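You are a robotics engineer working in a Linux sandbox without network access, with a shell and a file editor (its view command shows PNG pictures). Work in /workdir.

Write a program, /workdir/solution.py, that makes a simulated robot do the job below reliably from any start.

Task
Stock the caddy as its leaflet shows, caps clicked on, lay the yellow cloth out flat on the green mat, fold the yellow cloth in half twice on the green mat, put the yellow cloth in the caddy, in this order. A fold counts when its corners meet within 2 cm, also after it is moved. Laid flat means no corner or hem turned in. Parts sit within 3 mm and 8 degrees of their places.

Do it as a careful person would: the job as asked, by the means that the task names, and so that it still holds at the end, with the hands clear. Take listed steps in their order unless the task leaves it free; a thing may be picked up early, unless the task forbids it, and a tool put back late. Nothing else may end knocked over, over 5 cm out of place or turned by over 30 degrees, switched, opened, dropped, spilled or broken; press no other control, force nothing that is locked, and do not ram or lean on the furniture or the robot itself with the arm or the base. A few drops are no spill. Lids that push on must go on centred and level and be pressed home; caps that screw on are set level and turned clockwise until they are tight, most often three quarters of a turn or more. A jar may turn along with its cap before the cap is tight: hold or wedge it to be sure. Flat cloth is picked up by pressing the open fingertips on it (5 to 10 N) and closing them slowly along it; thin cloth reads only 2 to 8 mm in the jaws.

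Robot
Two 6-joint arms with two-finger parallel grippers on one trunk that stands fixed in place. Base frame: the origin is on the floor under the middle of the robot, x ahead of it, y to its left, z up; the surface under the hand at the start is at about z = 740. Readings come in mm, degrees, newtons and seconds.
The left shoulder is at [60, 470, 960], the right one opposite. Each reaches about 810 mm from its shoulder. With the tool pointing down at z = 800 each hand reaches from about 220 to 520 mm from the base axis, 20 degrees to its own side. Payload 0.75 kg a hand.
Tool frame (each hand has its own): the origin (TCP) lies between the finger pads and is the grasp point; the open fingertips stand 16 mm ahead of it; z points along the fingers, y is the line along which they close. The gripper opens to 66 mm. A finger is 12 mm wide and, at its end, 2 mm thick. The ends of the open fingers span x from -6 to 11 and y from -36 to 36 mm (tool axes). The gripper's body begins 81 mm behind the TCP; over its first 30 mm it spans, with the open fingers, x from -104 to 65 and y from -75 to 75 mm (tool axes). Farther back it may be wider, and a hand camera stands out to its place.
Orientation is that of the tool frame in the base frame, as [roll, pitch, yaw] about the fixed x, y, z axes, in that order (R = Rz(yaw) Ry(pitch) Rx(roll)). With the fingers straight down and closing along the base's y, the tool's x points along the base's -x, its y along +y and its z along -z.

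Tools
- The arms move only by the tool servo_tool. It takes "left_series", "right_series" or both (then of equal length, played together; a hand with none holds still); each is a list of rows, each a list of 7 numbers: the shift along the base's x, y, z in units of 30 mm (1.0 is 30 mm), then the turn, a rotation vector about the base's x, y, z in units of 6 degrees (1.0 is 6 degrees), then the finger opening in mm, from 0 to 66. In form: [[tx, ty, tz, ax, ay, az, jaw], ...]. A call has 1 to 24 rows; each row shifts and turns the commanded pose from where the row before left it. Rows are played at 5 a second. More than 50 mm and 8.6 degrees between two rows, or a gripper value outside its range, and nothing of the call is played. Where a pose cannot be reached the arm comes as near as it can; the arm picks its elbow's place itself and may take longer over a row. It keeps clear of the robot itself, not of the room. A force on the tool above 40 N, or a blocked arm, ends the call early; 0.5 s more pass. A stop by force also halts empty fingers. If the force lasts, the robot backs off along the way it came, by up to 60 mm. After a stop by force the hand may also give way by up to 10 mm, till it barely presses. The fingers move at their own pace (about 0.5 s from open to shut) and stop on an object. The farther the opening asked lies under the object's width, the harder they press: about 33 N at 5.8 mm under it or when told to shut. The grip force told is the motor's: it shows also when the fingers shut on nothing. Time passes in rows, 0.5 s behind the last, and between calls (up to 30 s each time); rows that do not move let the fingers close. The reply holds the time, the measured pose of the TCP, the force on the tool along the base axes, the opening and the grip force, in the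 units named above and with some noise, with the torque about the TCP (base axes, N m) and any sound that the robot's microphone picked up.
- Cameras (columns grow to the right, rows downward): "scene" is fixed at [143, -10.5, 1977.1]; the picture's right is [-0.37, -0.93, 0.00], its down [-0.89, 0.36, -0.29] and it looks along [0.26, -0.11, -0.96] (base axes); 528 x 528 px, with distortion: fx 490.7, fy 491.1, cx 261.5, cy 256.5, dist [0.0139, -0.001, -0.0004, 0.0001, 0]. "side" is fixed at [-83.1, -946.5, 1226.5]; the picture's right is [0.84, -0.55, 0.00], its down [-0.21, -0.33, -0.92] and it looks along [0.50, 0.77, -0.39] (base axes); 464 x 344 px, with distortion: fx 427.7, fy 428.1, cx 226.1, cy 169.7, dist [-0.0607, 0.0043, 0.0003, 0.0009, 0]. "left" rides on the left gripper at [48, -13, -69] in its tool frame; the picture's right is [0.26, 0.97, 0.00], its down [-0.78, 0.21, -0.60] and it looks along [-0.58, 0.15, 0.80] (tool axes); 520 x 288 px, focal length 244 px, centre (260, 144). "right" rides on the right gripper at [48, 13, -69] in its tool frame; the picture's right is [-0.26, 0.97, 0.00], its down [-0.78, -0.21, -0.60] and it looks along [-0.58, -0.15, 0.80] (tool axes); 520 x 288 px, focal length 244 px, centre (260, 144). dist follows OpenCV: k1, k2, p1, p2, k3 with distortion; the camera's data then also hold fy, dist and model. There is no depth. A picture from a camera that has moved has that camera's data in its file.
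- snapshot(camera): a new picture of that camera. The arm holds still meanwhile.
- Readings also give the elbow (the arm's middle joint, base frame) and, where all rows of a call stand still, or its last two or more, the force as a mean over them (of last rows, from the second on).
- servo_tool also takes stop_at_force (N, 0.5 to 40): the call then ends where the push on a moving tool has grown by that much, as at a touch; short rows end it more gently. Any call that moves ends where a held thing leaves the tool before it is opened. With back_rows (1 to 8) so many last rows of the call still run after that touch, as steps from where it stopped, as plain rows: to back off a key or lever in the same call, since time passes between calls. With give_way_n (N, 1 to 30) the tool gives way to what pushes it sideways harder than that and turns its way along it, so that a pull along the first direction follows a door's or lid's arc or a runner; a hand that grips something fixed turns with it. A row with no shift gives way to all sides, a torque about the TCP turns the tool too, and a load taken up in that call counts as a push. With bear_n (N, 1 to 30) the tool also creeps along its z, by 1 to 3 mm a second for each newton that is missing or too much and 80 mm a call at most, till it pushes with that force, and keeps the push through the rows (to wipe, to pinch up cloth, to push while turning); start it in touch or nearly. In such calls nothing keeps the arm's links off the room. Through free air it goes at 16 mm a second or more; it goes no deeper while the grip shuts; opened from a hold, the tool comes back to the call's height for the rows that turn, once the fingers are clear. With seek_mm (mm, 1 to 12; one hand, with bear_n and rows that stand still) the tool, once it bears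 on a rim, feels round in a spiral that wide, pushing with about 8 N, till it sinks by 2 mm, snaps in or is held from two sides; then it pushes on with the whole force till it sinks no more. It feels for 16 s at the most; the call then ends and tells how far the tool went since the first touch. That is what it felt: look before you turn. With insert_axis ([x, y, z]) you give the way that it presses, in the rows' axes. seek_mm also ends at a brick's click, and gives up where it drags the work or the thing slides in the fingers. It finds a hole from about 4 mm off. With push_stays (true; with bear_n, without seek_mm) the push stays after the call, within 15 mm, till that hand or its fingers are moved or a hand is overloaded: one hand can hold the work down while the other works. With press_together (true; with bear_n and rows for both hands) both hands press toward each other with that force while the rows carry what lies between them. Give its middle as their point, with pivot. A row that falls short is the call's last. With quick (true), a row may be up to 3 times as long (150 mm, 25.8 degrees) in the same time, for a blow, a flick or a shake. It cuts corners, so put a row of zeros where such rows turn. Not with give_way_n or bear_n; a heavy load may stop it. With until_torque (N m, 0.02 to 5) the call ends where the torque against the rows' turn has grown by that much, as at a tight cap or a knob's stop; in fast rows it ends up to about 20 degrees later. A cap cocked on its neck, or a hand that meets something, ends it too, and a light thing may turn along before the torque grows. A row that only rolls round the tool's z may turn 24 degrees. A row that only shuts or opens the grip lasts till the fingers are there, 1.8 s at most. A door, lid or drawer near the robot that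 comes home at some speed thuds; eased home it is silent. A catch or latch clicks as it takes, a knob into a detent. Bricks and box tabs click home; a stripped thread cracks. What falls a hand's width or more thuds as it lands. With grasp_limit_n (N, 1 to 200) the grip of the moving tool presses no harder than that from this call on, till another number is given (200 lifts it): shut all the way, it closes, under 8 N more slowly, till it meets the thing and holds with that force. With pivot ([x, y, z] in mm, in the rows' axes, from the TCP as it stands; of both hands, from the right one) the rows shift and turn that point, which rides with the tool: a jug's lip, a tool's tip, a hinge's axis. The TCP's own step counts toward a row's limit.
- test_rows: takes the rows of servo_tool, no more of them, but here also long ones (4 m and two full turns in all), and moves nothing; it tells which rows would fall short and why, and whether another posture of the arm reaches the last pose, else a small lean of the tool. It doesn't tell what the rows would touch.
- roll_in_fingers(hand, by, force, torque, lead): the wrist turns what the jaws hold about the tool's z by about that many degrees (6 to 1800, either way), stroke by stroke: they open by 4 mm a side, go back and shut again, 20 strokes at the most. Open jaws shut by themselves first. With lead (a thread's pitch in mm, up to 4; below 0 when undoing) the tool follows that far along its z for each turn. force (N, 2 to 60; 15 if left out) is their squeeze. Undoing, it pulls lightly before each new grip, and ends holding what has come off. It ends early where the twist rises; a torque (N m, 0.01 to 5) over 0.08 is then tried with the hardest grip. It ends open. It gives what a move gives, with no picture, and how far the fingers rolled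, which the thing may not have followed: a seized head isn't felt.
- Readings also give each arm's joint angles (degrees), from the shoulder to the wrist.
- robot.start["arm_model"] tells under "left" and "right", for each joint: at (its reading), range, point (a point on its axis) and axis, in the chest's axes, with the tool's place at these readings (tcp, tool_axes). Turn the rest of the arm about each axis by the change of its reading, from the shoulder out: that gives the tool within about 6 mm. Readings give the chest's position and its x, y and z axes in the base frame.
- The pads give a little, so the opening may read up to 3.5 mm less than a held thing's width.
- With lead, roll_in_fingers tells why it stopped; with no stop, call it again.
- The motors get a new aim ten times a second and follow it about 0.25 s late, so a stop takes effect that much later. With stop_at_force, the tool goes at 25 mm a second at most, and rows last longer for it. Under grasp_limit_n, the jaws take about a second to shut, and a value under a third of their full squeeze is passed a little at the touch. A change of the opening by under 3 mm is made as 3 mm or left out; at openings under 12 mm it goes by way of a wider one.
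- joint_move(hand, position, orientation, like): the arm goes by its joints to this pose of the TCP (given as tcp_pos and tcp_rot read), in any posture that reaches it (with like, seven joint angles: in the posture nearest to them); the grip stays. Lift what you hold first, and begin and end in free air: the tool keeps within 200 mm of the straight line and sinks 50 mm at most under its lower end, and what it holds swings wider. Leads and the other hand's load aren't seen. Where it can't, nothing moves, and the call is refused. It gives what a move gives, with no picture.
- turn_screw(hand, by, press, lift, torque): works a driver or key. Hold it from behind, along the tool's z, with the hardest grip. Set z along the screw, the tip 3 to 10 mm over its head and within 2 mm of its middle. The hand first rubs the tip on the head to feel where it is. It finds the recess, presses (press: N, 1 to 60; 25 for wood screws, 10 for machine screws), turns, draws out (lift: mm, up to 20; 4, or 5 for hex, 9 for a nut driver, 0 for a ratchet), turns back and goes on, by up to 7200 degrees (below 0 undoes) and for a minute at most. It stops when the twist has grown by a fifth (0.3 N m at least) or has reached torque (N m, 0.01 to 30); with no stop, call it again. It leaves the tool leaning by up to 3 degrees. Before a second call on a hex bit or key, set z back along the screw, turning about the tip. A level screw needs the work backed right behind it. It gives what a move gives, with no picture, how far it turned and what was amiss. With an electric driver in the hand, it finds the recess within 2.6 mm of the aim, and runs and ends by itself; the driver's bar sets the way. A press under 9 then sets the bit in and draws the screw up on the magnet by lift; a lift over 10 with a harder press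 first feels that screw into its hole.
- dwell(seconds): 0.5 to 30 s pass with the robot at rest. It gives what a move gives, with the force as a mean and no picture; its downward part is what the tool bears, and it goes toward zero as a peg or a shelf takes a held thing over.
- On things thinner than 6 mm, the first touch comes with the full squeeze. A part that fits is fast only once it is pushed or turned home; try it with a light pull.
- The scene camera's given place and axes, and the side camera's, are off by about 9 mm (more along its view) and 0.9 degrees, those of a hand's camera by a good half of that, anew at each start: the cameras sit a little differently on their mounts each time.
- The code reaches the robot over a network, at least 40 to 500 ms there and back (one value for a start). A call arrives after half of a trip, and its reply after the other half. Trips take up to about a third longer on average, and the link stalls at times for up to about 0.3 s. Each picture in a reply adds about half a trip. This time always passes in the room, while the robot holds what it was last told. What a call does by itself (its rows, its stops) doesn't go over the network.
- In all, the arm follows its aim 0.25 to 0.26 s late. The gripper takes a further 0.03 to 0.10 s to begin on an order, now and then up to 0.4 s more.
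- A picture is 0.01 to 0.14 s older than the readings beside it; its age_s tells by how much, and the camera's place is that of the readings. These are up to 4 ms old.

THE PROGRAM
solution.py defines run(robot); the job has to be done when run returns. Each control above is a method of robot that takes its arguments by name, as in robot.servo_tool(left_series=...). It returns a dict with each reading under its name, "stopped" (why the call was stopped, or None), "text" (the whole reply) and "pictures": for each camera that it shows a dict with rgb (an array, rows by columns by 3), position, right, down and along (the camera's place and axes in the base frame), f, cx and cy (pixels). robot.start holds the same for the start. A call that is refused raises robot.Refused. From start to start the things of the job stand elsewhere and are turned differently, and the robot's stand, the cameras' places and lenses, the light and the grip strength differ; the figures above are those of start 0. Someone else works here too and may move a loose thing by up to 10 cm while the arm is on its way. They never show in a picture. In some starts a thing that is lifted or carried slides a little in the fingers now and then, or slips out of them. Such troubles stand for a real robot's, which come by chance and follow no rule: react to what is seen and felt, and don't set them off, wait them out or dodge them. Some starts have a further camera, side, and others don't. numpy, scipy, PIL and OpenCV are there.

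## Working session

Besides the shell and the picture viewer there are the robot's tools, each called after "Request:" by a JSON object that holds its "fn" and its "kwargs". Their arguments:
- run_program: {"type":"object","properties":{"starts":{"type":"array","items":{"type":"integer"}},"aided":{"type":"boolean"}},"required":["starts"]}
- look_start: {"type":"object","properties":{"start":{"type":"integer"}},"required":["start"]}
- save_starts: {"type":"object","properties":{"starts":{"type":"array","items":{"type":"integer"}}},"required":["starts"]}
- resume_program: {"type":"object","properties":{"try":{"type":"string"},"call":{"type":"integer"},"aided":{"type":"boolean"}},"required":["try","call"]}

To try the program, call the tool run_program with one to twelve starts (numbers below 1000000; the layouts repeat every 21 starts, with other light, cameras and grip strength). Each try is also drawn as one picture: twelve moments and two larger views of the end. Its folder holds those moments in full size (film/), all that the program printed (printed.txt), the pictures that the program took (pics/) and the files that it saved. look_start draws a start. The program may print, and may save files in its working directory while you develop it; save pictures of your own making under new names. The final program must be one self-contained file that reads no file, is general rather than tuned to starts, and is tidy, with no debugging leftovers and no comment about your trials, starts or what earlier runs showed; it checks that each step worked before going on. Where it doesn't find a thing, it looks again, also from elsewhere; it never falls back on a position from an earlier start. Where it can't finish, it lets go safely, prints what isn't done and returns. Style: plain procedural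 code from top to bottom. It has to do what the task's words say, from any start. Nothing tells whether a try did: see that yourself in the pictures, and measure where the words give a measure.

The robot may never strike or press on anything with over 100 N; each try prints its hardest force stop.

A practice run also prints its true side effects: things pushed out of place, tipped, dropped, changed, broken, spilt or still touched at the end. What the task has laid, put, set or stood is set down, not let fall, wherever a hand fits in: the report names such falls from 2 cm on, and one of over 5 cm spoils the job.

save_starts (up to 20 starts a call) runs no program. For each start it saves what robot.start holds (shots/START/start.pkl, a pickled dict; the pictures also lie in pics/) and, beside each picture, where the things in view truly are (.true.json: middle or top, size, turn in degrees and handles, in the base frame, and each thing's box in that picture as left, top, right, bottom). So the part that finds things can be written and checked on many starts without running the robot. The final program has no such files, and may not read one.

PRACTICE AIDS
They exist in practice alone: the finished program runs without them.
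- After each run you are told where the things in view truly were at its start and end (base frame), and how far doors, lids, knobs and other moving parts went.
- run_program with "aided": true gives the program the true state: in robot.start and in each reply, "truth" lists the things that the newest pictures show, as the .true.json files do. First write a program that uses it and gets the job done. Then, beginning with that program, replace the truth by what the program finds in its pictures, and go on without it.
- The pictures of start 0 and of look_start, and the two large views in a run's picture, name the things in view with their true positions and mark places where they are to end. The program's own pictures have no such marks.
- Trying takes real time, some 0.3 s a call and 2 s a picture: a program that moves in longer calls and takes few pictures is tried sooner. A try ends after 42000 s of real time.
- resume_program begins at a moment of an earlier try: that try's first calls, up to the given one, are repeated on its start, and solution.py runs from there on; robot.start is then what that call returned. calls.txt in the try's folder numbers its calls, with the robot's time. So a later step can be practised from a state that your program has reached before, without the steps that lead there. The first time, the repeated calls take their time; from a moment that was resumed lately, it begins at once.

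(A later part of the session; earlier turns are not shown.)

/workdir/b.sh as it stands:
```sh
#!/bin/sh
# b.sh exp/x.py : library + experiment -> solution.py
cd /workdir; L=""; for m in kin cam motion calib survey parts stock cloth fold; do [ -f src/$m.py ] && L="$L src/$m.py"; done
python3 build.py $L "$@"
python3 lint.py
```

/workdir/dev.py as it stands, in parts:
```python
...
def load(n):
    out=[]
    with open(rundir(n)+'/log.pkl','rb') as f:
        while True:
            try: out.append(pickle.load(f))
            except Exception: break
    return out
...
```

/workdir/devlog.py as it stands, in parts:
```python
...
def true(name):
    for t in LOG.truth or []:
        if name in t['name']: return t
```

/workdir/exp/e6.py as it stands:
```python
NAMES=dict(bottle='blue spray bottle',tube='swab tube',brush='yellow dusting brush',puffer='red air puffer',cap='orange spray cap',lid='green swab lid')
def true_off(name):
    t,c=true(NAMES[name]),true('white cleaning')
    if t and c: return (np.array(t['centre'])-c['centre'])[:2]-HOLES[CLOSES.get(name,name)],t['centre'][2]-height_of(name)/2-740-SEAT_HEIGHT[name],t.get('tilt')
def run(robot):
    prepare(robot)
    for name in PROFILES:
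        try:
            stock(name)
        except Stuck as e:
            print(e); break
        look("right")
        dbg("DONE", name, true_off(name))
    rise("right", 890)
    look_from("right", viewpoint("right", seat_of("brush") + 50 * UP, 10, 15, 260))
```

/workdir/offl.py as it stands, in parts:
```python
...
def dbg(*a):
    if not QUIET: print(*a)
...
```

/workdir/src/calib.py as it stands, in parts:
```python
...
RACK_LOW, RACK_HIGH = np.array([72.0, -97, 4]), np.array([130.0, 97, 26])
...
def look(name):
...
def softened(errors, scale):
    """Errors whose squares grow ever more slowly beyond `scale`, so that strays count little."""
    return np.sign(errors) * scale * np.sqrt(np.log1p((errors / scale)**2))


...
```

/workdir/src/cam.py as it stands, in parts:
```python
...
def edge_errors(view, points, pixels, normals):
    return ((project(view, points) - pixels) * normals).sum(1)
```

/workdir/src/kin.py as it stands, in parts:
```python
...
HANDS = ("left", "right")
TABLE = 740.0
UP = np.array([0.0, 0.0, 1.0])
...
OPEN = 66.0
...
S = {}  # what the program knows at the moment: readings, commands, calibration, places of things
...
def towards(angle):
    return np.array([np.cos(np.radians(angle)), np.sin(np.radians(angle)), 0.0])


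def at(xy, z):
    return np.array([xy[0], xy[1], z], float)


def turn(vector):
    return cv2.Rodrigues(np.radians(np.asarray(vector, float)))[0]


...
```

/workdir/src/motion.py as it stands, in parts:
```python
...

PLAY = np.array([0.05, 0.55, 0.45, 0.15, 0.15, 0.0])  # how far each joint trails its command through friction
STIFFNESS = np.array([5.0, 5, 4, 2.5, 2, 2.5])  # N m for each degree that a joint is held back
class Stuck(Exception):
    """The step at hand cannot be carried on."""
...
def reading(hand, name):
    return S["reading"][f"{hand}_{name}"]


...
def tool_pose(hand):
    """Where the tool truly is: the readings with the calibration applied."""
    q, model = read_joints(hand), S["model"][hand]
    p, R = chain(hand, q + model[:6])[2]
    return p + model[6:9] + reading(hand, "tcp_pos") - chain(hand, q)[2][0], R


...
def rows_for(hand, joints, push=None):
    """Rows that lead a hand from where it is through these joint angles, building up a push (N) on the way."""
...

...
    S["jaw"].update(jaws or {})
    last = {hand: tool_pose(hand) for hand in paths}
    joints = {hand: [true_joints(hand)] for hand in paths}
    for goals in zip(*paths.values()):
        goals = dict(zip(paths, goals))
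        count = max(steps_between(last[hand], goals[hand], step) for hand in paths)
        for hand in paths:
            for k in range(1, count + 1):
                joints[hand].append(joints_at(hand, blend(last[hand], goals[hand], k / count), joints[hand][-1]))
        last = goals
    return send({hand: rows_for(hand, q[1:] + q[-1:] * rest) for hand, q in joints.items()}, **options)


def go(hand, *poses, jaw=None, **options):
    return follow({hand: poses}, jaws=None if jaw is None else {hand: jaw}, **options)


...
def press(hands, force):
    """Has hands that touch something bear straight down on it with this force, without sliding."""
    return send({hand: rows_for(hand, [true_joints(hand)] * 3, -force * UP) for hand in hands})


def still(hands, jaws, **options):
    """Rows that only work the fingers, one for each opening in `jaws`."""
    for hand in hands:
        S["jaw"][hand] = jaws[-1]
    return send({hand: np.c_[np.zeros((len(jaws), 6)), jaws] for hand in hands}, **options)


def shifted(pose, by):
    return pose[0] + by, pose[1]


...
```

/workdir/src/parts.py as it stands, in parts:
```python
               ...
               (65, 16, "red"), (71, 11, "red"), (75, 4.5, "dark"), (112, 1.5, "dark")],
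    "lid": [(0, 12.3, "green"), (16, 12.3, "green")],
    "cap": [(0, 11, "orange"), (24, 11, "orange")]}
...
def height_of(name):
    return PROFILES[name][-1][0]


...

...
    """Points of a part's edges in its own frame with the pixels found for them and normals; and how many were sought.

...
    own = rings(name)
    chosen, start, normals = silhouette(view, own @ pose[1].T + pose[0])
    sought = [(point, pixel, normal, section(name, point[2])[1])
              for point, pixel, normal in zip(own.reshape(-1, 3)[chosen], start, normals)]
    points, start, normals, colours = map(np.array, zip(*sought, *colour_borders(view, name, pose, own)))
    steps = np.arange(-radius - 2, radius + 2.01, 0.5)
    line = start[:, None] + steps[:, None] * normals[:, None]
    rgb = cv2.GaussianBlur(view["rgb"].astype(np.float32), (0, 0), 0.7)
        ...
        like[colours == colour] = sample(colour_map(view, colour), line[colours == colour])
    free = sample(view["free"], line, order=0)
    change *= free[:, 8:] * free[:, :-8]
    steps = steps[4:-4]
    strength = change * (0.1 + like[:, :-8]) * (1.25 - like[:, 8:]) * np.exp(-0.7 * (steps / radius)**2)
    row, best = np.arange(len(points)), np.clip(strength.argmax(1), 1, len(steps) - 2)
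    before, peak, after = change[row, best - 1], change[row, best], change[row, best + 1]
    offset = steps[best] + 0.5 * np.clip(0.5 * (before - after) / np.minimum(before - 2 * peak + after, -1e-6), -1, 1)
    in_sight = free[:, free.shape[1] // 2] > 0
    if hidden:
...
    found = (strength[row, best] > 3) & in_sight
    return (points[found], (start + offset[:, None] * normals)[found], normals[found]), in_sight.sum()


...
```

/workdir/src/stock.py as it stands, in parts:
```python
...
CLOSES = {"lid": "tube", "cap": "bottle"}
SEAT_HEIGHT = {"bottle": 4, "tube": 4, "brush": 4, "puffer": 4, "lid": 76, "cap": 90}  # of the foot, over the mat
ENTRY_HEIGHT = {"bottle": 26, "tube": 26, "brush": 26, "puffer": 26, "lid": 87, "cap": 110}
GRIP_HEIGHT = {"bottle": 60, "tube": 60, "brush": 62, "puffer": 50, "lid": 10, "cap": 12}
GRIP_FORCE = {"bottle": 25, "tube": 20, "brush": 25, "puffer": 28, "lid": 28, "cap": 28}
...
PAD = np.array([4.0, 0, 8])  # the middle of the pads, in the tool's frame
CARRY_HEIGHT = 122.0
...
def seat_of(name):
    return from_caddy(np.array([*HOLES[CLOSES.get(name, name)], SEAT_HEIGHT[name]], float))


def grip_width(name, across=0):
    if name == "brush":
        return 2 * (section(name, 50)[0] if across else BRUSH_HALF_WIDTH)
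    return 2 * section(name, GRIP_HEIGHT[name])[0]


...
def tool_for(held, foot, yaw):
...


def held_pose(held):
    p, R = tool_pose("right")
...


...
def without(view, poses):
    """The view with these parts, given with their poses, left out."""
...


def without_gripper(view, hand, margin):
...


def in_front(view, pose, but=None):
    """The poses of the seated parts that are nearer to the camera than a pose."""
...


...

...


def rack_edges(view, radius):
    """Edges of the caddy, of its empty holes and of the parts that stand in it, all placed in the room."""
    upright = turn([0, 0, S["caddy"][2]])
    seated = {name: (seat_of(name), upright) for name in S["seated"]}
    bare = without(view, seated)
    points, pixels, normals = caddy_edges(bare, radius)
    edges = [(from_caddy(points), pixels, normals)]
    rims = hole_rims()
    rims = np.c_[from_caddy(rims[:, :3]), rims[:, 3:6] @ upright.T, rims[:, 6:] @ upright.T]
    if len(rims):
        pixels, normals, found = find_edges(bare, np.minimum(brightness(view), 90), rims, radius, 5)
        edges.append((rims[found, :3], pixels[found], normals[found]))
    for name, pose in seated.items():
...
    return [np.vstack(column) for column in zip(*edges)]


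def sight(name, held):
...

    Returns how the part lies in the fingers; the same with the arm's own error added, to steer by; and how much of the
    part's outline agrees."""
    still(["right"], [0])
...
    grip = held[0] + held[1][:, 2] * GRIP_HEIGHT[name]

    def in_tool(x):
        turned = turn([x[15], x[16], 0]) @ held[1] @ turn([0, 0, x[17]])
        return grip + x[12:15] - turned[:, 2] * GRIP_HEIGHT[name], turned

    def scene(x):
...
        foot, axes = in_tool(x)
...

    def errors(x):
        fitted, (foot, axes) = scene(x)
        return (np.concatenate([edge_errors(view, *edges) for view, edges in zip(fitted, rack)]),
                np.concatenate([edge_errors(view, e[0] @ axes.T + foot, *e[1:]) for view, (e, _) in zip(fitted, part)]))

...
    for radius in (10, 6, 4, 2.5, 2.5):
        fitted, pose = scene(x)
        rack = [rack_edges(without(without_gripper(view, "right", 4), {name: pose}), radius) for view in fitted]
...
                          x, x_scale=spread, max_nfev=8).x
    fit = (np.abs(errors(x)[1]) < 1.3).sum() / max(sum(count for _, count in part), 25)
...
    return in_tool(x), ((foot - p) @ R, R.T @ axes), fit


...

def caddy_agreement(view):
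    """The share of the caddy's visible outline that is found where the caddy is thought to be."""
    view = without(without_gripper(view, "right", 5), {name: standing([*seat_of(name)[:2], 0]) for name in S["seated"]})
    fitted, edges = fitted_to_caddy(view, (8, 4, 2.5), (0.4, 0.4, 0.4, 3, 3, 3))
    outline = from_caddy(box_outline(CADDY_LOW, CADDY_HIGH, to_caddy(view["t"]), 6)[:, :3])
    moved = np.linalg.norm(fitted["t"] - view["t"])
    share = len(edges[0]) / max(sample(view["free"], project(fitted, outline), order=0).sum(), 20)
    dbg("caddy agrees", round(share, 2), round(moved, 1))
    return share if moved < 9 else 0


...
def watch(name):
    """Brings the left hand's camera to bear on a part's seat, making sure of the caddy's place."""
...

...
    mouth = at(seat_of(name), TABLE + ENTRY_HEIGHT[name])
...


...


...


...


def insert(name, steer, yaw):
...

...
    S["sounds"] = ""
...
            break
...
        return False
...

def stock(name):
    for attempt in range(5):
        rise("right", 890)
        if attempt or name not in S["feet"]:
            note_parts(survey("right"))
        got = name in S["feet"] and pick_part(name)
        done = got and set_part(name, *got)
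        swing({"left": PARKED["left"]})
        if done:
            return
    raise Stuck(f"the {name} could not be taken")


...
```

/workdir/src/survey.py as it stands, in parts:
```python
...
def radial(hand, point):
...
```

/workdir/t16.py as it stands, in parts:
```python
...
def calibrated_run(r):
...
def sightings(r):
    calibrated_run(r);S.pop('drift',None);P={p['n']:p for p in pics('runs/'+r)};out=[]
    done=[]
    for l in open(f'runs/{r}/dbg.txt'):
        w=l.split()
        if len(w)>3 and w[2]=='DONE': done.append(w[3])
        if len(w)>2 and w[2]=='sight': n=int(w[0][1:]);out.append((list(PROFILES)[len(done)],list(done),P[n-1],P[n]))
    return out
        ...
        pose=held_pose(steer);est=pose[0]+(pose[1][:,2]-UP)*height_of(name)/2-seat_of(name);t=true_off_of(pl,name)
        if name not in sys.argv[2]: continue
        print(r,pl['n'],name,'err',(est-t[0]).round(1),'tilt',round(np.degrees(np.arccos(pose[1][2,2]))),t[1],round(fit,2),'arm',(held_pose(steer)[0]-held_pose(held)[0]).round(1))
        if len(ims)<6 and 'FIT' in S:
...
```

View /workdir/v/a.jpg

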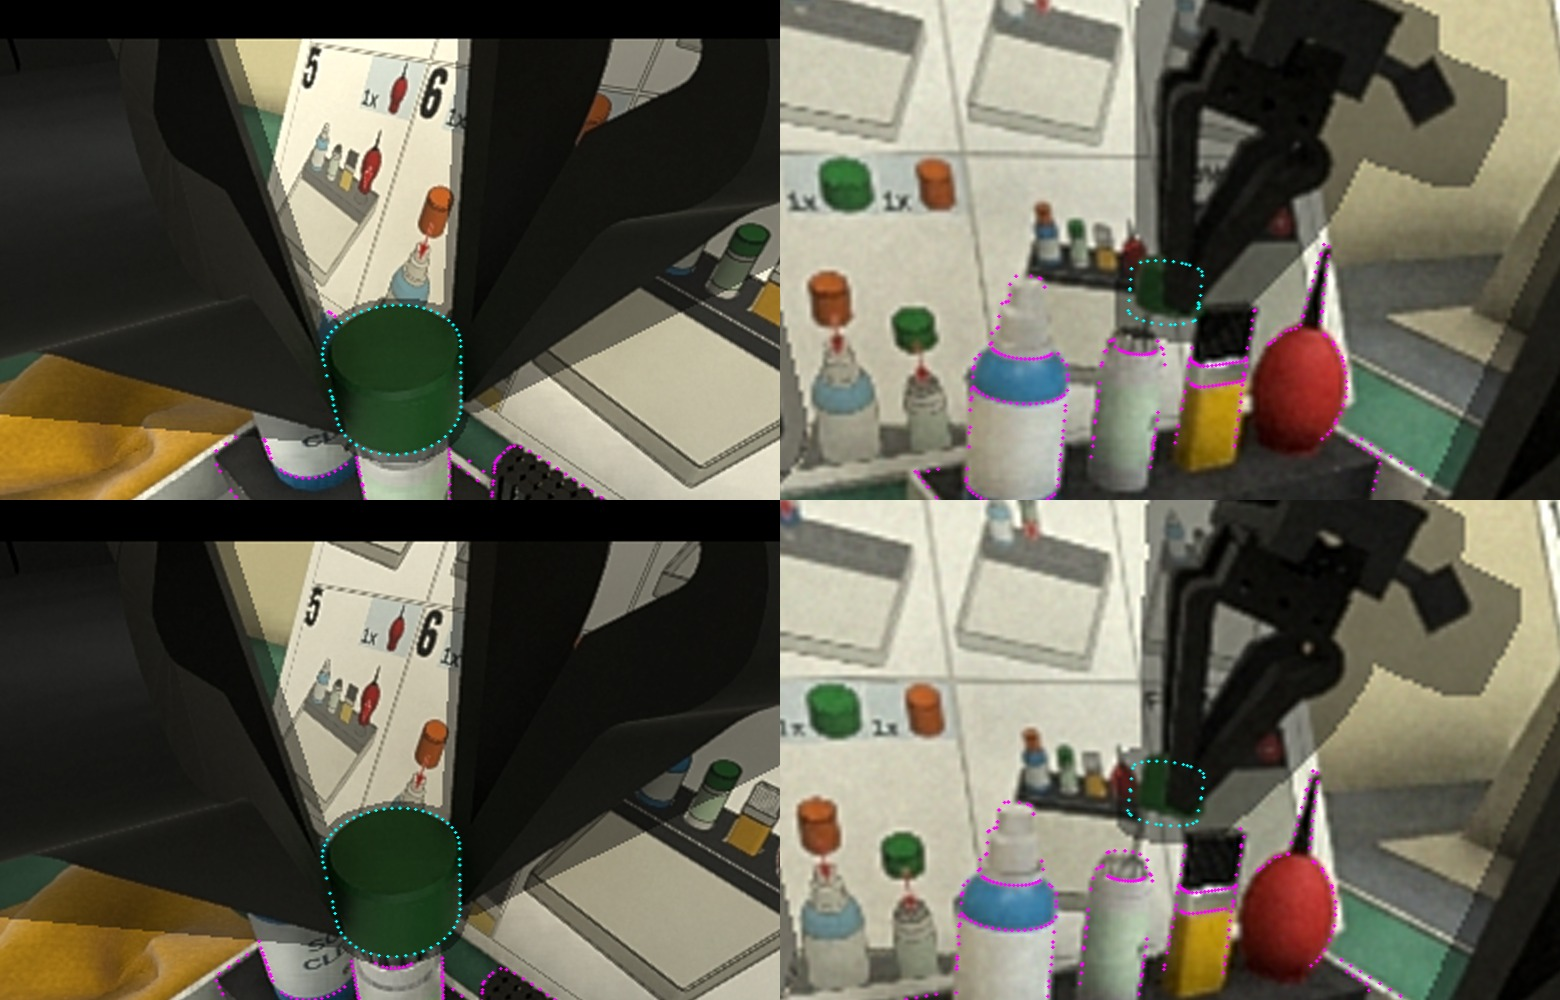

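```bash
cd /workdir; python3 - <<'E'
import json,glob
d=json.load(open(glob.glob('shots/2/pics/*scene*.true.json')[0])); d=d if isinstance(d,list) else d.get('things',d)
for t in d: print(t['name'],t.get('size'))
E
grep -h "width" runs/010_start*/dbg.txt | awk '{printf "%s ",$4}'; echo
python3 - <<'E'
s=open('/workdir/src/parts.py').read()
s=s.replace('"lid": [(0, 13, "green"), (16, 13, "green")]','"lid": [(0, 12.3, "green"), (16, 12.3, "green")]')
s=s.replace('def part_edges(view, name, pose, radius):','def part_edges(view, name, pose, radius, hidden=None):')
s=s.replace('''    """Points of a part's edges in its own frame with the pixels found for them and normals; and how many were sought."""''','''    """Points of a part's edges in its own frame with the pixels found for them and normals; and how many were sought.

    Points between the two heights in `hidden` are left out."""''')
s=s.replace('''    in_sight = free[:, free.shape[1] // 2] > 0
''','''    in_sight = free[:, free.shape[1] // 2] > 0
    if hidden:
        in_sight &= (points[:, 2] < hidden[0]) | (points[:, 2] > hidden[1])
''')
open('/workdir/src/parts.py','w').write(s)

s=open('/workdir/src/motion.py').read()
s=s.replace('[0.12, 0.6, 0.6, 0.3, 0.3, 0.0]','[0.05, 0.55, 0.45, 0.15, 0.15, 0.0]')
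s=s.replace('''def follow(paths, step=38.0, jaws=None, **options):
    """Moves hands in straight lines through their lists of poses, in time with each other."""''','''def follow(paths, step=38.0, jaws=None, rest=0, **options):
    """Moves hands in straight lines through their lists of poses, in time with each other, then rests for some rows."""''')
s=s.replace('rows_for(hand, q[1:]) for','rows_for(hand, q[1:] + q[-1:] * rest) for')
open('/workdir/src/motion.py','w').write(s)

s=open('/workdir/src/stock.py').read()
s=s.replace('''        points, pixels, normals = part_edges(without(view, in_front(view, pose, name)), name, pose, radius)[0]
        above = points[:, 2] > RACK_HIGH[2]
        edges.append((points[above] @ upright.T + pose[0], pixels[above], normals[above]))''','''        points, pixels, normals = part_edges(without(view, in_front(view, pose, name)), name, pose, radius,
                                             sunk(pose))[0]
        edges.append((points @ upright.T + pose[0], pixels, normals))''')
s=s.replace('''def rack_edges(''','''def sunk(pose):
    """The heights on a part that the rack hides."""
    return -1, TABLE + RACK_HIGH[2] + 2 - pose[0][2]


def rack_edges(''')
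i=s.index('def sight(');j=s.index('def caddy_agreement(')
s=s[:i]+'''def sight(name, held):
    """Sees the held part and the rack with both hands' cameras, and notes if the caddy has crept.

    Returns how the part lies in the fingers; the same with the arm's own error added, to steer by; and how much of the
    part's outline agrees."""
    still(["right"], [0])
    views, (p, R) = [look(hand) for hand in HANDS], tool_pose("right")
    grip = held[0] + held[1][:, 2] * GRIP_HEIGHT[name]

    def in_tool(x):
        turned = turn([x[15], x[16], 0]) @ held[1] @ turn([0, 0, x[17]])
        return grip + x[12:15] - turned[:, 2] * GRIP_HEIGHT[name], turned

    def scene(x):
        fitted = [dict(view, R=view["R"] @ turn(y[:3]), t=view["t"] + y[3:] - at(x[18:], 0))
                  for view, y in zip(views, (x[:6], x[6:12]))]
        swivel = fitted[1]["R"] @ views[1]["R"].T
        foot, axes = in_tool(x)
        return fitted, (fitted[1]["t"] + swivel @ (p + R @ foot - views[1]["t"]), swivel @ R @ axes)

    def errors(x):
        fitted, (foot, axes) = scene(x)
        return (np.concatenate([edge_errors(view, *edges) for view, edges in zip(fitted, rack)]),
                np.concatenate([edge_errors(view, e[0] @ axes.T + foot, *e[1:]) for view, (e, _) in zip(fitted, part)]))

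    start = x = np.r_[S.get("drift", np.zeros(12)), np.zeros(8)]
    drift = 1.0 if "drift" in S else 3.0
    spread = np.r_[[0.3] * 3, [2 * drift] * 3, [0.2] * 3, [drift] * 3, 2, 0.7, 3, 1.5, 4, 2.5, 1, 1]
    for radius in (10, 6, 4, 2.5, 2.5):
        fitted, pose = scene(x)
        rack = [rack_edges(without(without_gripper(view, "right", 4), {name: pose}), radius) for view in fitted]
        part = [part_edges(without(without_gripper(view, "right", 0), in_front(view, pose)), name, pose, radius, hidden)
                for view, hidden in zip(fitted, (sunk(pose), SQUEEZED.get(name, sunk(pose))))]
        x = least_squares(lambda x: np.r_[0.5 * softened(np.concatenate(errors(x)), radius / 4), (x - start) / spread],
                          x, x_scale=spread, max_nfev=8).x
    fit = (np.abs(errors(x)[1]) < 1.3).sum() / max(sum(count for _, count in part), 25)
    S["drift"], S["caddy"] = x[:12] * np.repeat([0, 1, 0, 1], 3), S["caddy"] + at(x[18:], 0)
    S["FIT"], (foot, axes) = scene(np.r_[x[:18], 0, 0])
    dbg("sight", x, round(fit, 2), [len(e[0]) for e in rack], [len(e[0][0]) for e in part], name,
        "EST", foot + axes[:, 2] * height_of(name) / 2 - seat_of(name) - height_of(name) / 2 * UP, round(tilt(axes)), "TRUE", true_off(name))
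    return in_tool(x), ((foot - p) @ R, R.T @ axes), fit


def tilt(axes):
    return np.degrees(np.arccos(min(axes[2, 2], 1.0)))


'''+s[j:]
s=s.replace('''PAD = np''','''SQUEEZED = {"puffer": (31, 72)}  # heights between which the grip changes a part's outline
PAD = np''')
i=s.index('def insert(');j=s.index('def stock(')
s=s[:i]+'''def mouth_of(name):
    """The mouth of a part's seat, and axes there: outwards from the shoulder, leftwards and up."""
    mouth = at(seat_of(name), TABLE + ENTRY_HEIGHT[name])
    return mouth, turn([0, 0, radial("right", mouth)])


def off_mouth(name, steer):
    mouth, axes = mouth_of(name)
    dbg("   at", (held_pose(steer)[0] - mouth) @ axes, reading("right", "contact_force"), S["sounds"])
    return (held_pose(steer)[0] - mouth) @ axes


def lead_foot(name, steer, *offsets, step=9):
    """Shifts the tool so that the held part's foot passes through these offsets from the mouth of its seat."""
    now, axes = off_mouth(name, steer), mouth_of(name)[1]
    go("right", *[shifted(tool_pose("right"), axes @ (offset - now)) for offset in np.array(offsets)], step=step, rest=1)
    return off_mouth(name, steer)


def upright_at(name, held, yaw, offset):
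    mouth, axes = mouth_of(name)
    return tool_for(held, mouth + axes @ offset, yaw + S["caddy"][2])


def insert(name, steer, yaw):
    """Lowers the part into its seat and pushes it home. False if it has met the rim instead.

    A part for the rack lands a little short and slides outwards until it sinks in; a cap comes straight down."""
    depth, short = ENTRY_HEIGHT[name] - SEAT_HEIGHT[name], 0 if name in CLOSES else -2.5
    S["sounds"] = ""
    lead_foot(name, steer, (short - 2, -1, 6))
    for _ in range(3):
        off = lead_foot(name, steer, (short, 0, 2))
        if abs(off[0] - short) < 1.6 and abs(off[1]) < 0.7:
            break
    off = lead_foot(name, steer, (short, 0, -2), (short / 2, 0, -3.5), (0, 0, -5))
    if off[2] > -3:
        off = lead_foot(name, steer, (0, -1.5, -3), (0, 1.5, -3), (0, 0, -3.5))
    if off[2] > -3:
        return False
    for height in (-0.6 * depth, -depth, -depth):
        if off[2] > 2 - depth:
            go("right", upright_at(name, steer, yaw, (0, 0, height)), step=9, rest=1)
            off = off_mouth(name, steer)
    if name in CLOSES and off[2] > 5 - depth:
        off = lead_foot(name, steer, *[(*(4 * towards(a)[:2]), off[2]) for a in range(0, 361, 60)], (0, 0, off[2] - 2))
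    if off[2] > 6 - depth:
        return False
    for force in (12, 19, 26, 32) if name in CLOSES else (4,):
        if "snap" not in S["sounds"]:
            press(["right"], force)
            off_mouth(name, steer)
    press(["right"], 0)
    return name not in CLOSES or "snap" in S["sounds"]


def set_part(name, held, yaw):
    """Carries the held part to its seat and sets it in. False if it has slipped out on the way."""
    S["feet"].pop(name)
    go("right", shifted(tool_pose("right"), (TABLE + CARRY_HEIGHT - held_pose(held)[0][2]) * UP), step=30)
    go("right", upright_at(name, held, yaw, (-45, -20, CARRY_HEIGHT - ENTRY_HEIGHT[name])), step=30)
    watch(name)
    steer = held
    for attempt in range(9):
        if reading("right", "gripper_width") < 4:
            return False
        off = off_mouth(name, steer)
        if off[2] < 5:
            lead_foot(name, steer, (*off[:2], 18), step=20)
        go("right", *[upright_at(name, steer, yaw, offset) for offset in ((-26, -12, 26), (-10, -5, 13))], step=20)
        held, steer, fit = sight(name, held)
        if fit < 0.35 or off_mouth(name, steer)[2] < 6 or tilt(held_pose(steer)[1]) > 3.5 + attempt / 3:
            continue
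        if insert(name, steer, yaw):
            held, steer, fit = sight(name, held)
            foot, axes = held_pose(steer)
            if name in CLOSES or fit > 0.35 and np.linalg.norm(foot - seat_of(name)) < 6 and tilt(axes) < 7:
                break
    else:
        raise Stuck(f"the {name} does not go into its place")
    still(["right"], [min(max(reading("right", "gripper_width"), grip_width(name)) + 12, OPEN)])
    go("right", shifted(tool_pose("right"), (height_of(name) - GRIP_HEIGHT[name] + 35) * UP), step=20)
    S["seated"].append(name)
    return True


'''+s[j:]
open('/workdir/src/stock.py','w').write(s)
s=open('/workdir/t16.py').read()
s=s.replace("        if name not in sys.argv[2]: continue\n","").replace("        print(r,pl['n']","        if name not in sys.argv[2]: continue\n        print(r,pl['n']").replace("calibrated_run(r);P=","calibrated_run(r);S.pop('drift',None);P=")
open('/workdir/t16.py','w').write(s)
E
./b.sh exp/e6.py; python3 t16.py 5,2,14,19 puffer,lid,brush | cut -c1-100
```

```text
blue spray bottle [34.0, 34.0, 106.0]
swab tube [24.0, 24.0, 83.0]
yellow dusting brush [27.0, 14.0, 90.0]
red air puffer [42.0, 42.0, 112.0]
orange spray cap [22.0, 22.0, 24.0]
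green swab lid [26.0, 26.0, 16.0]
yellow cloth None
green mat [997.0, 633.0]
caddy [194.0, 202.0]
white cleaning caddy [200.0, 266.0, 28.0]
31.8 22.8 12.9 33.6 24.5 20.6 31.9 22.6 13.0 34.2 24.4 20.6 31.8 22.6 12.9 34.6 24.4 20.8 31.9 22.9 13.0 34.7 24.2 20.5 32.2 23.0 12.9 34.7 32.2 22.8 12.9 33.9 24.1 
5 124 brush err [ 1.2 -1.2 -1.4] tilt 1 0 0.73 arm [-1.2  3.2  0.9]
5 154 puffer err [ 0.8 -0.3 -0.6] tilt 2 1 0.76 arm [-0.7  2.9  1.4]
5 159 puffer err [ 0.5 -0.5 -1.4] tilt 1 0 0.74 arm [-0.7  2.9  1.9]
5 168 puffer err [ 0.1 -1.5 -0.7] tilt 2 4 0.7 arm [-0.8  2.9  2.2]
5 177 puffer err [ 0.8 -1.3 -0.8] tilt 2 3 0.76 arm [-0.9  2.5  2.2]
5 186 puffer err [ 1.3 -1.1 -0.9] tilt 5 5 0.72 arm [-0.9  2.3  2.2]
2 120 brush err [ 0.  -2.7 -0.5] tilt 3 2 0.82 arm [-0.4  1.5  2.2]
2 125 brush err [ 0.5 -2.2 -0.9] tilt 0 2 0.82 arm [-0.3  1.6  2.3]
2 134 brush err [ 0.2 -2.7  0.3] tilt 2 4 0.56 arm [-0.5  1.6  2.1]
2 165 puffer err [ 0.1 -1.8 -1.1] tilt 3 0 0.7 arm [0.3 1.9 2.8]
2 174 puffer err [-0.2 -2.1 -3.1] tilt 1 5 0.49 arm [0.4 1.8 2.7]
2 183 puffer err [ 0.4 -1.2 -6.8] tilt 3 5 0.55 arm [0.5 1.7 2.3]
2 192 puffer err [  0.1  -1.3 -10. ] tilt 7 4 0.49 arm [0.5 1.6 1.8]
2 223 lid err [-0.6 -2.9 -1.2] tilt 1 1 0.97 arm [0.3 2.9 1.3]
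2 228 lid err [-0.2 -2.3 -2.1] tilt 2 1 0.97 arm [0.4 2.8 0.9]
14 110 brush err [ 0.7 -1.5 -0.5] tilt 3 1 0.81 arm [-0.8  0.1  1.4]
14 140 puffer err [-1.6 -0.3  1.6] tilt 1 2 0.7 arm [-0.3  0.3  1.4]
14 169 lid err [-0.  -0.6 -1. ] tilt 1 0 0.89 arm [-0.2  0.5  0.6]
14 178 lid err [ 0.4 -0.9 -2.4] tilt 3 3 0.81 arm [-0.1  0.6  0.3]
19 110 brush err [ 1.1 -1.9 -0.8] tilt 2 1 0.76 arm [-0.4  1.4  2.3]
19 119 brush err [ 1.2 -1.6 -1. ] tilt 1 0 0.79 arm [-0.2  1.4  2.2]
19 150 puffer err [ 0.4 -0.9 -1.9] tilt 3 2 0.75 arm [0.8 1.8 2.9]
19 159 puffer err [-0.7 -1.4 -3.2] tilt 2 7 0.71 arm [0.8 1.9 3.2]
19 190 lid err [-0.5 -1.1 -0.1] tilt 1 1 0.96 arm [0.8 2.1 2.9]
19 199 lid err [-0.7 -1.2 -0.4] tilt 2 2 0.96 arm [1.  2.1 2.2]
19 214 lid err [ -0.9  -1.4 -10.1] tilt 2 33 0.14 arm [1.  2.4 1.8]
```

Request:
{"fn": "run_program", "kwargs": {"starts": [0,2,3,9,11,13,17,10], "aided": true}}

```text
start 0: the program ran to its end; ended at 307 s after 232 calls; force stops 0; side effects: none; picture: runs/011_start0/film.png
truly, at the start (base frame, mm): blue spray bottle middle [393.0, -454.0, 793.0], turned -93.0 degrees; swab tube middle [340.0, -459.0, 781.0], turned 42.0 degrees; yellow dusting brush middle [289.0, -250.0, 785.0], turned -97.0 degrees; red air puffer middle [359.0, -151.0, 796.0], turned -36.0 degrees; orange spray cap middle [302.0, -512.0, 752.0], turned -149.0 degrees; green swab lid middle [290.0, -336.0, 748.0], turned -67.0 degrees; yellow cloth middle [494.0, -137.0, 763.0], its own corners [[464.0, -95.0, 741.0], [408.0, -142.0, 764.0], [572.0, -219.0, 768.0], [532.0, -92.0, 741.0]], 22% lying open; green mat top [575.0, -34.0, 740.0], turned -90.0 degrees; caddy top [471.0, -310.0, 744.0], turned -90.0 degrees; white cleaning caddy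 middle [500.0, -310.0, 754.0], turned -90.0 degrees; brass thumb nut middle [357.0, -620.0, 750.0], turned -90.0 degrees; finned aluminium block middle [447.0, -648.0, 757.0], turned -86.0 degrees; burnt processor middle [262.0, -633.0, 755.0], turned -90.0 degrees; caddy leaflet middle [763.0, -215.0, 873.0], turned -88.0 degrees; pink chip rest middle [262.0, -633.0, 746.0], turned -90.0 degrees; brass thumb nut middle [357.0, -676.0, 750.0], turned -90.0 degrees
truly, at the end (base frame, mm): blue spray bottle middle [601.0, -240.0, 797.0], turned -112.0 degrees; swab tube middle [602.0, -287.0, 785.0], turned 143.0 degrees; yellow dusting brush middle [602.0, -330.0, 789.0], turned -93.0 degrees; red air puffer middle [601.0, -377.0, 800.0], turned -39.0 degrees; orange spray cap middle [601.0, -240.0, 842.0], turned -123.0 degrees; green swab lid middle [602.0, -287.0, 824.0], turned -130.0 degrees; yellow cloth middle [494.0, -137.0, 763.0], its own corners [[464.0, -95.0, 741.0], [408.0, -142.0, 764.0], [572.0, -219.0, 768.0], [532.0, -92.0, 741.0]], 22% lying open; green mat top [575.0, -34.0, 740.0], turned -90.0 degrees; caddy top [471.0, -310.0, 744.0], turned -90.0 degrees; white cleaning caddy middle [500.0, -310.0, 754.0], turned -90.0 degrees; caddy leaflet middle [763.0, -215.0, 873.0], turned -88.0 degrees; brass thumb nut middle [357.0, -620.0, 750.0], turned -90.0 degrees; finned aluminium block middle [447.0, -648.0, 757.0], turned -86.0 degrees; burnt processor middle [262.0, -633.0, 755.0], turned -90.0 degrees; brass thumb nut middle [357.0, -676.0, 750.0], turned -90.0 degrees; pink chip rest middle [262.0, -633.0, 746.0], turned -90.0 degrees

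start 2: the program ran to its end; ended at 388 s after 304 calls; force stops 0; side effects: none; picture: runs/011_start2/film.png
truly, at the start (base frame, mm): blue spray bottle middle [427.0, 68.0, 793.0], turned 163.0 degrees; swab tube middle [472.0, -370.0, 781.0], turned -32.0 degrees; yellow dusting brush middle [280.0, -174.0, 785.0], turned -78.0 degrees; red air puffer middle [368.0, -4.0, 796.0], turned 71.0 degrees; orange spray cap middle [292.0, -382.0, 752.0], turned -180.0 degrees; green swab lid middle [316.0, -304.0, 748.0], turned 39.0 degrees; yellow cloth middle [538.0, 10.0, 758.0], its own corners [[502.0, 43.0, 741.0], [480.0, -34.0, 747.0], [645.0, -58.0, 741.0], [556.0, 65.0, 741.0]], 24% lying open; green mat top [574.0, 65.0, 740.0], turned -90.0 degrees; caddy top [471.0, -210.0, 744.0], turned -90.0 degrees; white cleaning caddy middle [500.0, -210.0, 754.0], turned -90.0 degrees
truly, at the end (base frame, mm): blue spray bottle middle [595.0, -143.0, 797.0], turned 134.0 degrees; swab tube middle [595.0, -190.0, 785.0], turned 41.0 degrees; yellow dusting brush middle [594.0, -233.0, 789.0], turned -88.0 degrees; red air puffer middle [592.0, -280.0, 800.0], turned 57.0 degrees; orange spray cap middle [595.0, -143.0, 842.0], turned 160.0 degrees; green swab lid middle [595.0, -190.0, 824.0], turned 136.0 degrees; yellow cloth middle [538.0, 10.0, 758.0], its own corners [[502.0, 43.0, 741.0], [480.0, -34.0, 747.0], [645.0, -58.0, 741.0], [556.0, 65.0, 741.0]], 24% lying open; green mat top [574.0, 65.0, 740.0], turned -90.0 degrees; caddy top [463.0, -209.0, 744.0], turned -91.0 degrees; white cleaning caddy middle [492.0, -210.0, 754.0], turned -91.0 degrees; caddy leaflet middle [767.0, -165.0, 873.0], turned -94.0 degrees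; brass thumb nut middle [357.0, -520.0, 750.0], turned -90.0 degrees; finned aluminium block middle [447.0, -548.0, 757.0], turned -86.0 degrees; burnt processor middle [262.0, -533.0, 755.0], turned -90.0 degrees; brass thumb nut middle [357.0, -576.0, 750.0], turned -90.0 degrees; pink chip rest middle [262.0, -533.0, 746.0], turned -90.0 degrees

start 3: the program ran to its end; ended at 347 s after 256 calls; force stops 0; side effects: none; picture: runs/011_start3/film.png
truly, at the start (base frame, mm): blue spray bottle middle [374.0, -201.0, 793.0], turned 73.0 degrees; swab tube middle [353.0, -400.0, 781.0], turned -75.0 degrees; yellow dusting brush middle [367.0, -288.0, 785.0], turned -96.0 degrees; red air puffer middle [504.0, -71.0, 796.0], turned 70.0 degrees; orange spray cap middle [372.0, 80.0, 752.0], turned 139.0 degrees; green swab lid middle [482.0, -410.0, 748.0], turned -130.0 degrees; yellow cloth middle [565.0, 8.0, 758.0], its own corners [[520.0, 42.0, 741.0], [475.0, -22.0, 754.0], [668.0, -53.0, 741.0], [560.0, 66.0, 755.0]], 27% lying open; green mat top [624.0, 15.0, 740.0], turned -90.0 degrees; caddy top [521.0, -260.0, 744.0], turned -90.0 degrees; white cleaning caddy middle [550.0, -260.0, 754.0], turned -90.0 degrees
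truly, at the end (base frame, mm): blue spray bottle middle [653.0, -190.0, 797.0], turned 121.0 degrees; swab tube middle [653.0, -238.0, 785.0], turned -1.0 degrees; yellow dusting brush middle [652.0, -280.0, 789.0], turned -89.0 degrees; red air puffer middle [652.0, -328.0, 800.0], turned 78.0 degrees; orange spray cap middle [653.0, -190.0, 842.0], turned 135.0 degrees; green swab lid middle [653.0, -238.0, 824.0], turned 117.0 degrees; yellow cloth middle [565.0, 8.0, 758.0], its own corners [[520.0, 42.0, 741.0], [475.0, -22.0, 754.0], [668.0, -53.0, 741.0], [560.0, 66.0, 755.0]], 27% lying open; green mat top [624.0, 15.0, 740.0], turned -90.0 degrees; caddy top [521.0, -260.0, 744.0], turned -90.0 degrees; white cleaning caddy middle [550.0, -260.0, 754.0], turned -90.0 degrees; caddy leaflet middle [821.0, -229.0, 873.0], turned -93.0 degrees; brass thumb nut middle [407.0, -570.0, 750.0], turned -90.0 degrees; finned aluminium block middle [497.0, -598.0, 757.0], turned -86.0 degrees; burnt processor middle [312.0, -583.0, 755.0], turned -90.0 degrees; brass thumb nut middle [407.0, -626.0, 750.0], turned -90.0 degrees; pink chip rest middle [312.0, -583.0, 746.0], turned -90.0 degrees

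start 9: the program ran to its end; ended at 290 s after 237 calls; force stops 0; side effects: none; picture: runs/011_start9/film.png
truly, at the start (base frame, mm): blue spray bottle middle [396.0, 22.0, 793.0], turned 56.0 degrees; swab tube middle [385.0, -441.0, 781.0], turned -100.0 degrees; yellow dusting brush middle [298.0, -294.0, 785.0], turned -74.0 degrees; red air puffer middle [264.0, 6.0, 796.0], turned 122.0 degrees; orange spray cap middle [295.0, -78.0, 752.0], turned 175.0 degrees; green swab lid middle [300.0, -350.0, 748.0], turned 98.0 degrees; yellow cloth middle [485.0, -70.0, 756.0], its own corners [[438.0, -37.0, 741.0], [412.0, -108.0, 745.0], [594.0, -115.0, 741.0], [481.0, 3.0, 743.0]], 28% lying open; green mat top [574.0, 15.0, 740.0], turned -90.0 degrees; caddy top [471.0, -260.0, 744.0], turned -90.0 degrees; white cleaning caddy middle [500.0, -260.0, 754.0], turned -90.0 degrees
truly, at the end (base frame, mm): blue spray bottle middle [601.0, -190.0, 797.0], turned 35.0 degrees; swab tube middle [602.0, -238.0, 785.0], turned -12.0 degrees; yellow dusting brush middle [602.0, -280.0, 789.0], turned -90.0 degrees; red air puffer middle [601.0, -328.0, 800.0], turned 100.0 degrees; orange spray cap middle [601.0, -190.0, 842.0], turned -168.0 degrees; green swab lid middle [602.0, -238.0, 824.0], turned 44.0 degrees; yellow cloth middle [485.0, -70.0, 756.0], its own corners [[438.0, -37.0, 741.0], [412.0, -108.0, 745.0], [594.0, -115.0, 741.0], [481.0, 3.0, 743.0]], 28% lying open; green mat top [574.0, 15.0, 740.0], turned -90.0 degrees; caddy top [471.0, -260.0, 744.0], turned -90.0 degrees; white cleaning caddy middle [500.0, -260.0, 754.0], turned -90.0 degrees; caddy leaflet middle [762.0, -226.0, 873.0], turned -92.0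 degrees; brass thumb nut middle [357.0, -570.0, 750.0], turned -90.0 degrees; finned aluminium block middle [447.0, -598.0, 757.0], turned -86.0 degrees; burnt processor middle [262.0, -583.0, 755.0], turned -90.0 degrees; brass thumb nut middle [357.0, -626.0, 750.0], turned -90.0 degrees; pink chip rest middle [262.0, -583.0, 746.0], turned -90.0 degrees

start 11: the program ran to its end; ended at 241 s after 203 calls; force stops 0; side effects: none; picture: runs/011_start11/film.png
truly, at the start (base frame, mm): blue spray bottle middle [450.0, 74.0, 793.0], turned 150.0 degrees; swab tube middle [314.0, -292.0, 781.0], turned -127.0 degrees; yellow dusting brush middle [338.0, -154.0, 785.0], turned -86.0 degrees; red air puffer middle [304.0, -84.0, 796.0], turned 10.0 degrees; orange spray cap middle [395.0, -321.0, 752.0], turned 42.0 degrees; green swab lid middle [393.0, -373.0, 748.0], turned -87.0 degrees; yellow cloth middle [474.0, 16.0, 760.0], its own corners [[421.0, 87.0, 741.0], [416.0, -20.0, 741.0], [573.0, -9.0, 741.0], [467.0, 85.0, 751.0]], 26% lying open; green mat top [574.0, 115.0, 740.0], turned -90.0 degrees; caddy top [471.0, -160.0, 744.0], turned -90.0 degrees; white cleaning caddy middle [500.0, -160.0, 754.0], turned -90.0 degrees
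truly, at the end (base frame, mm): blue spray bottle middle [601.0, -88.0, 797.0], turned 125.0 degrees; swab tube middle [601.0, -137.0, 785.0], turned -57.0 degrees; yellow dusting brush middle [666.0, -178.0, 753.0], turned -85.0 degrees; red air puffer middle [304.0, -84.0, 796.0], turned 10.0 degrees; orange spray cap middle [395.0, -321.0, 752.0], turned 42.0 degrees; green swab lid middle [393.0, -373.0, 748.0], turned -87.0 degrees; yellow cloth middle [475.0, 18.0, 760.0], its own corners [[421.0, 88.0, 741.0], [416.0, -20.0, 741.0], [573.0, -9.0, 741.0], [463.0, 82.0, 749.0]], 27% lying open; green mat top [574.0, 115.0, 740.0], turned -90.0 degrees; caddy top [470.0, -160.0, 744.0], turned -90.0 degrees; white cleaning caddy middle [499.0, -160.0, 754.0], turned -90.0 degrees; caddy leaflet middle [775.0, -113.0, 873.0], turned -90.0 degrees; brass thumb nut middle [357.0, -470.0, 750.0], turned -90.0 degrees; finned aluminium block middle [447.0, -498.0, 757.0], turned -86.0 degrees; burnt processor middle [262.0, -483.0, 755.0], turned -90.0 degrees; brass thumb nut middle [357.0, -526.0, 750.0], turned -90.0 degrees; pink chip rest middle [262.0, -483.0, 746.0], turned -90.0 degrees
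[200 236s] the brush does not go into its place

start 13: the program ran to its end; ended at 253 s after 219 calls; force stops 1, the hardest at 44 N; side effects: none; picture: runs/011_start13/film.png
truly, at the start (base frame, mm): blue spray bottle middle [504.0, 33.0, 793.0], turned 24.0 degrees; swab tube middle [326.0, -223.0, 781.0], turned 152.0 degrees; yellow dusting brush middle [424.0, -403.0, 785.0], turned -61.0 degrees; red air puffer middle [382.0, -82.0, 796.0], turned 68.0 degrees; orange spray cap middle [317.0, -281.0, 752.0], turned 93.0 degrees; green swab lid middle [374.0, -415.0, 748.0], turned -58.0 degrees; yellow cloth middle [426.0, 8.0, 758.0], its own corners [[401.0, 60.0, 741.0], [340.0, 4.0, 748.0], [508.0, -81.0, 741.0], [476.0, 65.0, 763.0]], 27% lying open; green mat top [574.0, 15.0, 740.0], turned -90.0 degrees; caddy top [471.0, -260.0, 744.0], turned -90.0 degrees; white cleaning caddy middle [500.0, -260.0, 754.0], turned -90.0 degrees; caddy leaflet middle [753.0, -246.0, 873.0], turned -90.0 degrees; brass thumb nut middle [357.0, -570.0, 750.0], turned -90.0 degrees
truly, at the end (base frame, mm): blue spray bottle middle [577.0, -193.0, 797.0], turned -38.0 degrees; swab tube middle [574.0, -241.0, 785.0], turned 106.0 degrees; yellow dusting brush middle [602.0, -256.0, 775.0], turned 124.0 degrees; red air puffer middle [382.0, -82.0, 796.0], turned 68.0 degrees; orange spray cap middle [317.0, -281.0, 752.0], turned 93.0 degrees; green swab lid middle [374.0, -415.0, 748.0], turned -58.0 degrees; yellow cloth middle [427.0, 9.0, 757.0], its own corners [[401.0, 60.0, 741.0], [340.0, 4.0, 748.0], [508.0, -81.0, 741.0], [490.0, 73.0, 741.0]], 30% lying open; green mat top [574.0, 15.0, 740.0], turned -90.0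 degrees; caddy top [442.0, -257.0, 744.0], turned -93.0 degrees; white cleaning caddy middle [471.0, -258.0, 754.0], turned -93.0 degrees; caddy leaflet middle [753.0, -246.0, 873.0], turned -90.0 degrees; brass thumb nut middle [357.0, -570.0, 750.0], turned -90.0 degrees; finned aluminium block middle [447.0, -598.0, 757.0], turned -86.0 degrees; burnt processor middle [262.0, -583.0, 755.0], turned -90.0 degrees; brass thumb nut middle [357.0, -626.0, 750.0], turned -90.0 degrees; pink chip rest middle [262.0, -583.0, 746.0], turned -90.0 degrees
[216 249s] the brush does not go into its place

start 17: the program ran to its end; ended at 411 s after 254 calls; force stops 0; side effects: none; picture: runs/011_start17/film.png
truly, at the start (base frame, mm): blue spray bottle middle [445.0, -95.0, 793.0], turned 15.0 degrees; swab tube middle [306.0, -374.0, 781.0], turned 36.0 degrees; yellow dusting brush middle [429.0, -389.0, 785.0], turned -95.0 degrees; red air puffer middle [408.0, 40.0, 796.0], turned 34.0 degrees; orange spray cap middle [317.0, -188.0, 752.0], turned 177.0 degrees; green swab lid middle [311.0, -473.0, 748.0], turned 26.0 degrees; yellow cloth middle [541.0, -8.0, 756.0], its own corners [[520.0, 46.0, 741.0], [460.0, -7.0, 749.0], [606.0, -111.0, 741.0], [586.0, 41.0, 741.0]], 27% lying open; caddy top [471.0, -260.0, 744.0], turned -90.0 degrees; white cleaning caddy middle [500.0, -260.0, 754.0], turned -90.0 degrees; caddy leaflet middle [765.0, -225.0, 873.0], turned -93.0 degrees
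truly, at the end (base frame, mm): blue spray bottle middle [600.0, -191.0, 797.0], turned 0.0 degrees; swab tube middle [600.0, -239.0, 785.0], turned 117.0 degrees; yellow dusting brush middle [599.0, -281.0, 789.0], turned -90.0 degrees; red air puffer middle [599.0, -328.0, 800.0], turned 25.0 degrees; orange spray cap middle [600.0, -191.0, 842.0], turned -140.0 degrees; green swab lid middle [600.0, -239.0, 824.0], turned 173.0 degrees; yellow cloth middle [541.0, -8.0, 756.0], its own corners [[520.0, 46.0, 741.0], [460.0, -7.0, 749.0], [606.0, -111.0, 741.0], [586.0, 41.0, 741.0]], 27% lying open; green mat top [574.0, 16.0, 740.0], turned -90.0 degrees; caddy top [468.0, -260.0, 744.0], turned -90.0 degrees; white cleaning caddy middle [497.0, -260.0, 754.0], turned -90.0 degrees; caddy leaflet middle [765.0, -225.0, 873.0], turned -93.0 degrees; brass thumb nut middle [357.0, -570.0, 750.0], turned -90.0 degrees; finned aluminium block middle [447.0, -598.0, 757.0], turned -86.0 degrees; burnt processor middle [262.0, -583.0, 755.0], turned -90.0 degrees; brass thumb nut middle [357.0, -626.0, 750.0], turned -90.0 degrees; pink chip rest middle [262.0, -583.0, 746.0], turned -90.0 degrees

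start 10: the program ran to its end; ended at 97 s after 73 calls; force stops 0; side effects: none; picture: runs/011_start10/film.png
truly, at the start (base frame, mm): blue spray bottle middle [306.0, -173.0, 793.0], turned -172.0 degrees; swab tube middle [393.0, -449.0, 781.0], turned -26.0 degrees; yellow dusting brush middle [291.0, -296.0, 785.0], turned -95.0 degrees; red air puffer middle [392.0, -38.0, 796.0], turned 162.0 degrees; orange spray cap middle [290.0, 63.0, 752.0], turned 79.0 degrees; green swab lid middle [281.0, -230.0, 748.0], turned 47.0 degrees; yellow cloth middle [424.0, 20.0, 758.0], its own corners [[393.0, 67.0, 741.0], [338.0, 8.0, 763.0], [504.0, -44.0, 741.0], [445.0, 79.0, 744.0]], 26% lying open; green mat top [574.0, 15.0, 740.0], turned -90.0 degrees; caddy top [471.0, -260.0, 744.0], turned -90.0 degrees; white cleaning caddy middle [500.0, -260.0, 754.0], turned -90.0 degrees
truly, at the end (base frame, mm): blue spray bottle middle [306.0, -173.0, 793.0], turned -172.0 degrees; swab tube middle [393.0, -449.0, 781.0], turned -26.0 degrees; yellow dusting brush middle [291.0, -296.0, 785.0], turned -95.0 degrees; red air puffer middle [392.0, -38.0, 796.0], turned 162.0 degrees; orange spray cap middle [290.0, 63.0, 752.0], turned 79.0 degrees; green swab lid middle [281.0, -230.0, 748.0], turned 47.0 degrees; yellow cloth middle [424.0, 20.0, 758.0], its own corners [[393.0, 67.0, 741.0], [338.0, 8.0, 763.0], [504.0, -44.0, 741.0], [445.0, 79.0, 744.0]], 26% lying open; green mat top [574.0, 15.0, 740.0], turned -90.0 degrees; caddy top [471.0, -260.0, 744.0], turned -90.0 degrees; white cleaning caddy middle [500.0, -260.0, 754.0], turned -90.0 degrees; caddy leaflet middle [768.0, -198.0, 873.0], turned -94.0 degrees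; brass thumb nut middle [357.0, -570.0, 750.0], turned -90.0 degrees; finned aluminium block middle [447.0, -598.0, 757.0], turned -86.0 degrees; burnt processor middle [262.0, -583.0, 755.0], turned -90.0 degrees; brass thumb nut middle [357.0, -626.0, 750.0], turned -90.0 degrees; pink chip rest middle [262.0, -583.0, 746.0], turned -90.0 degrees
[71 94s] the bottle could not be taken
```

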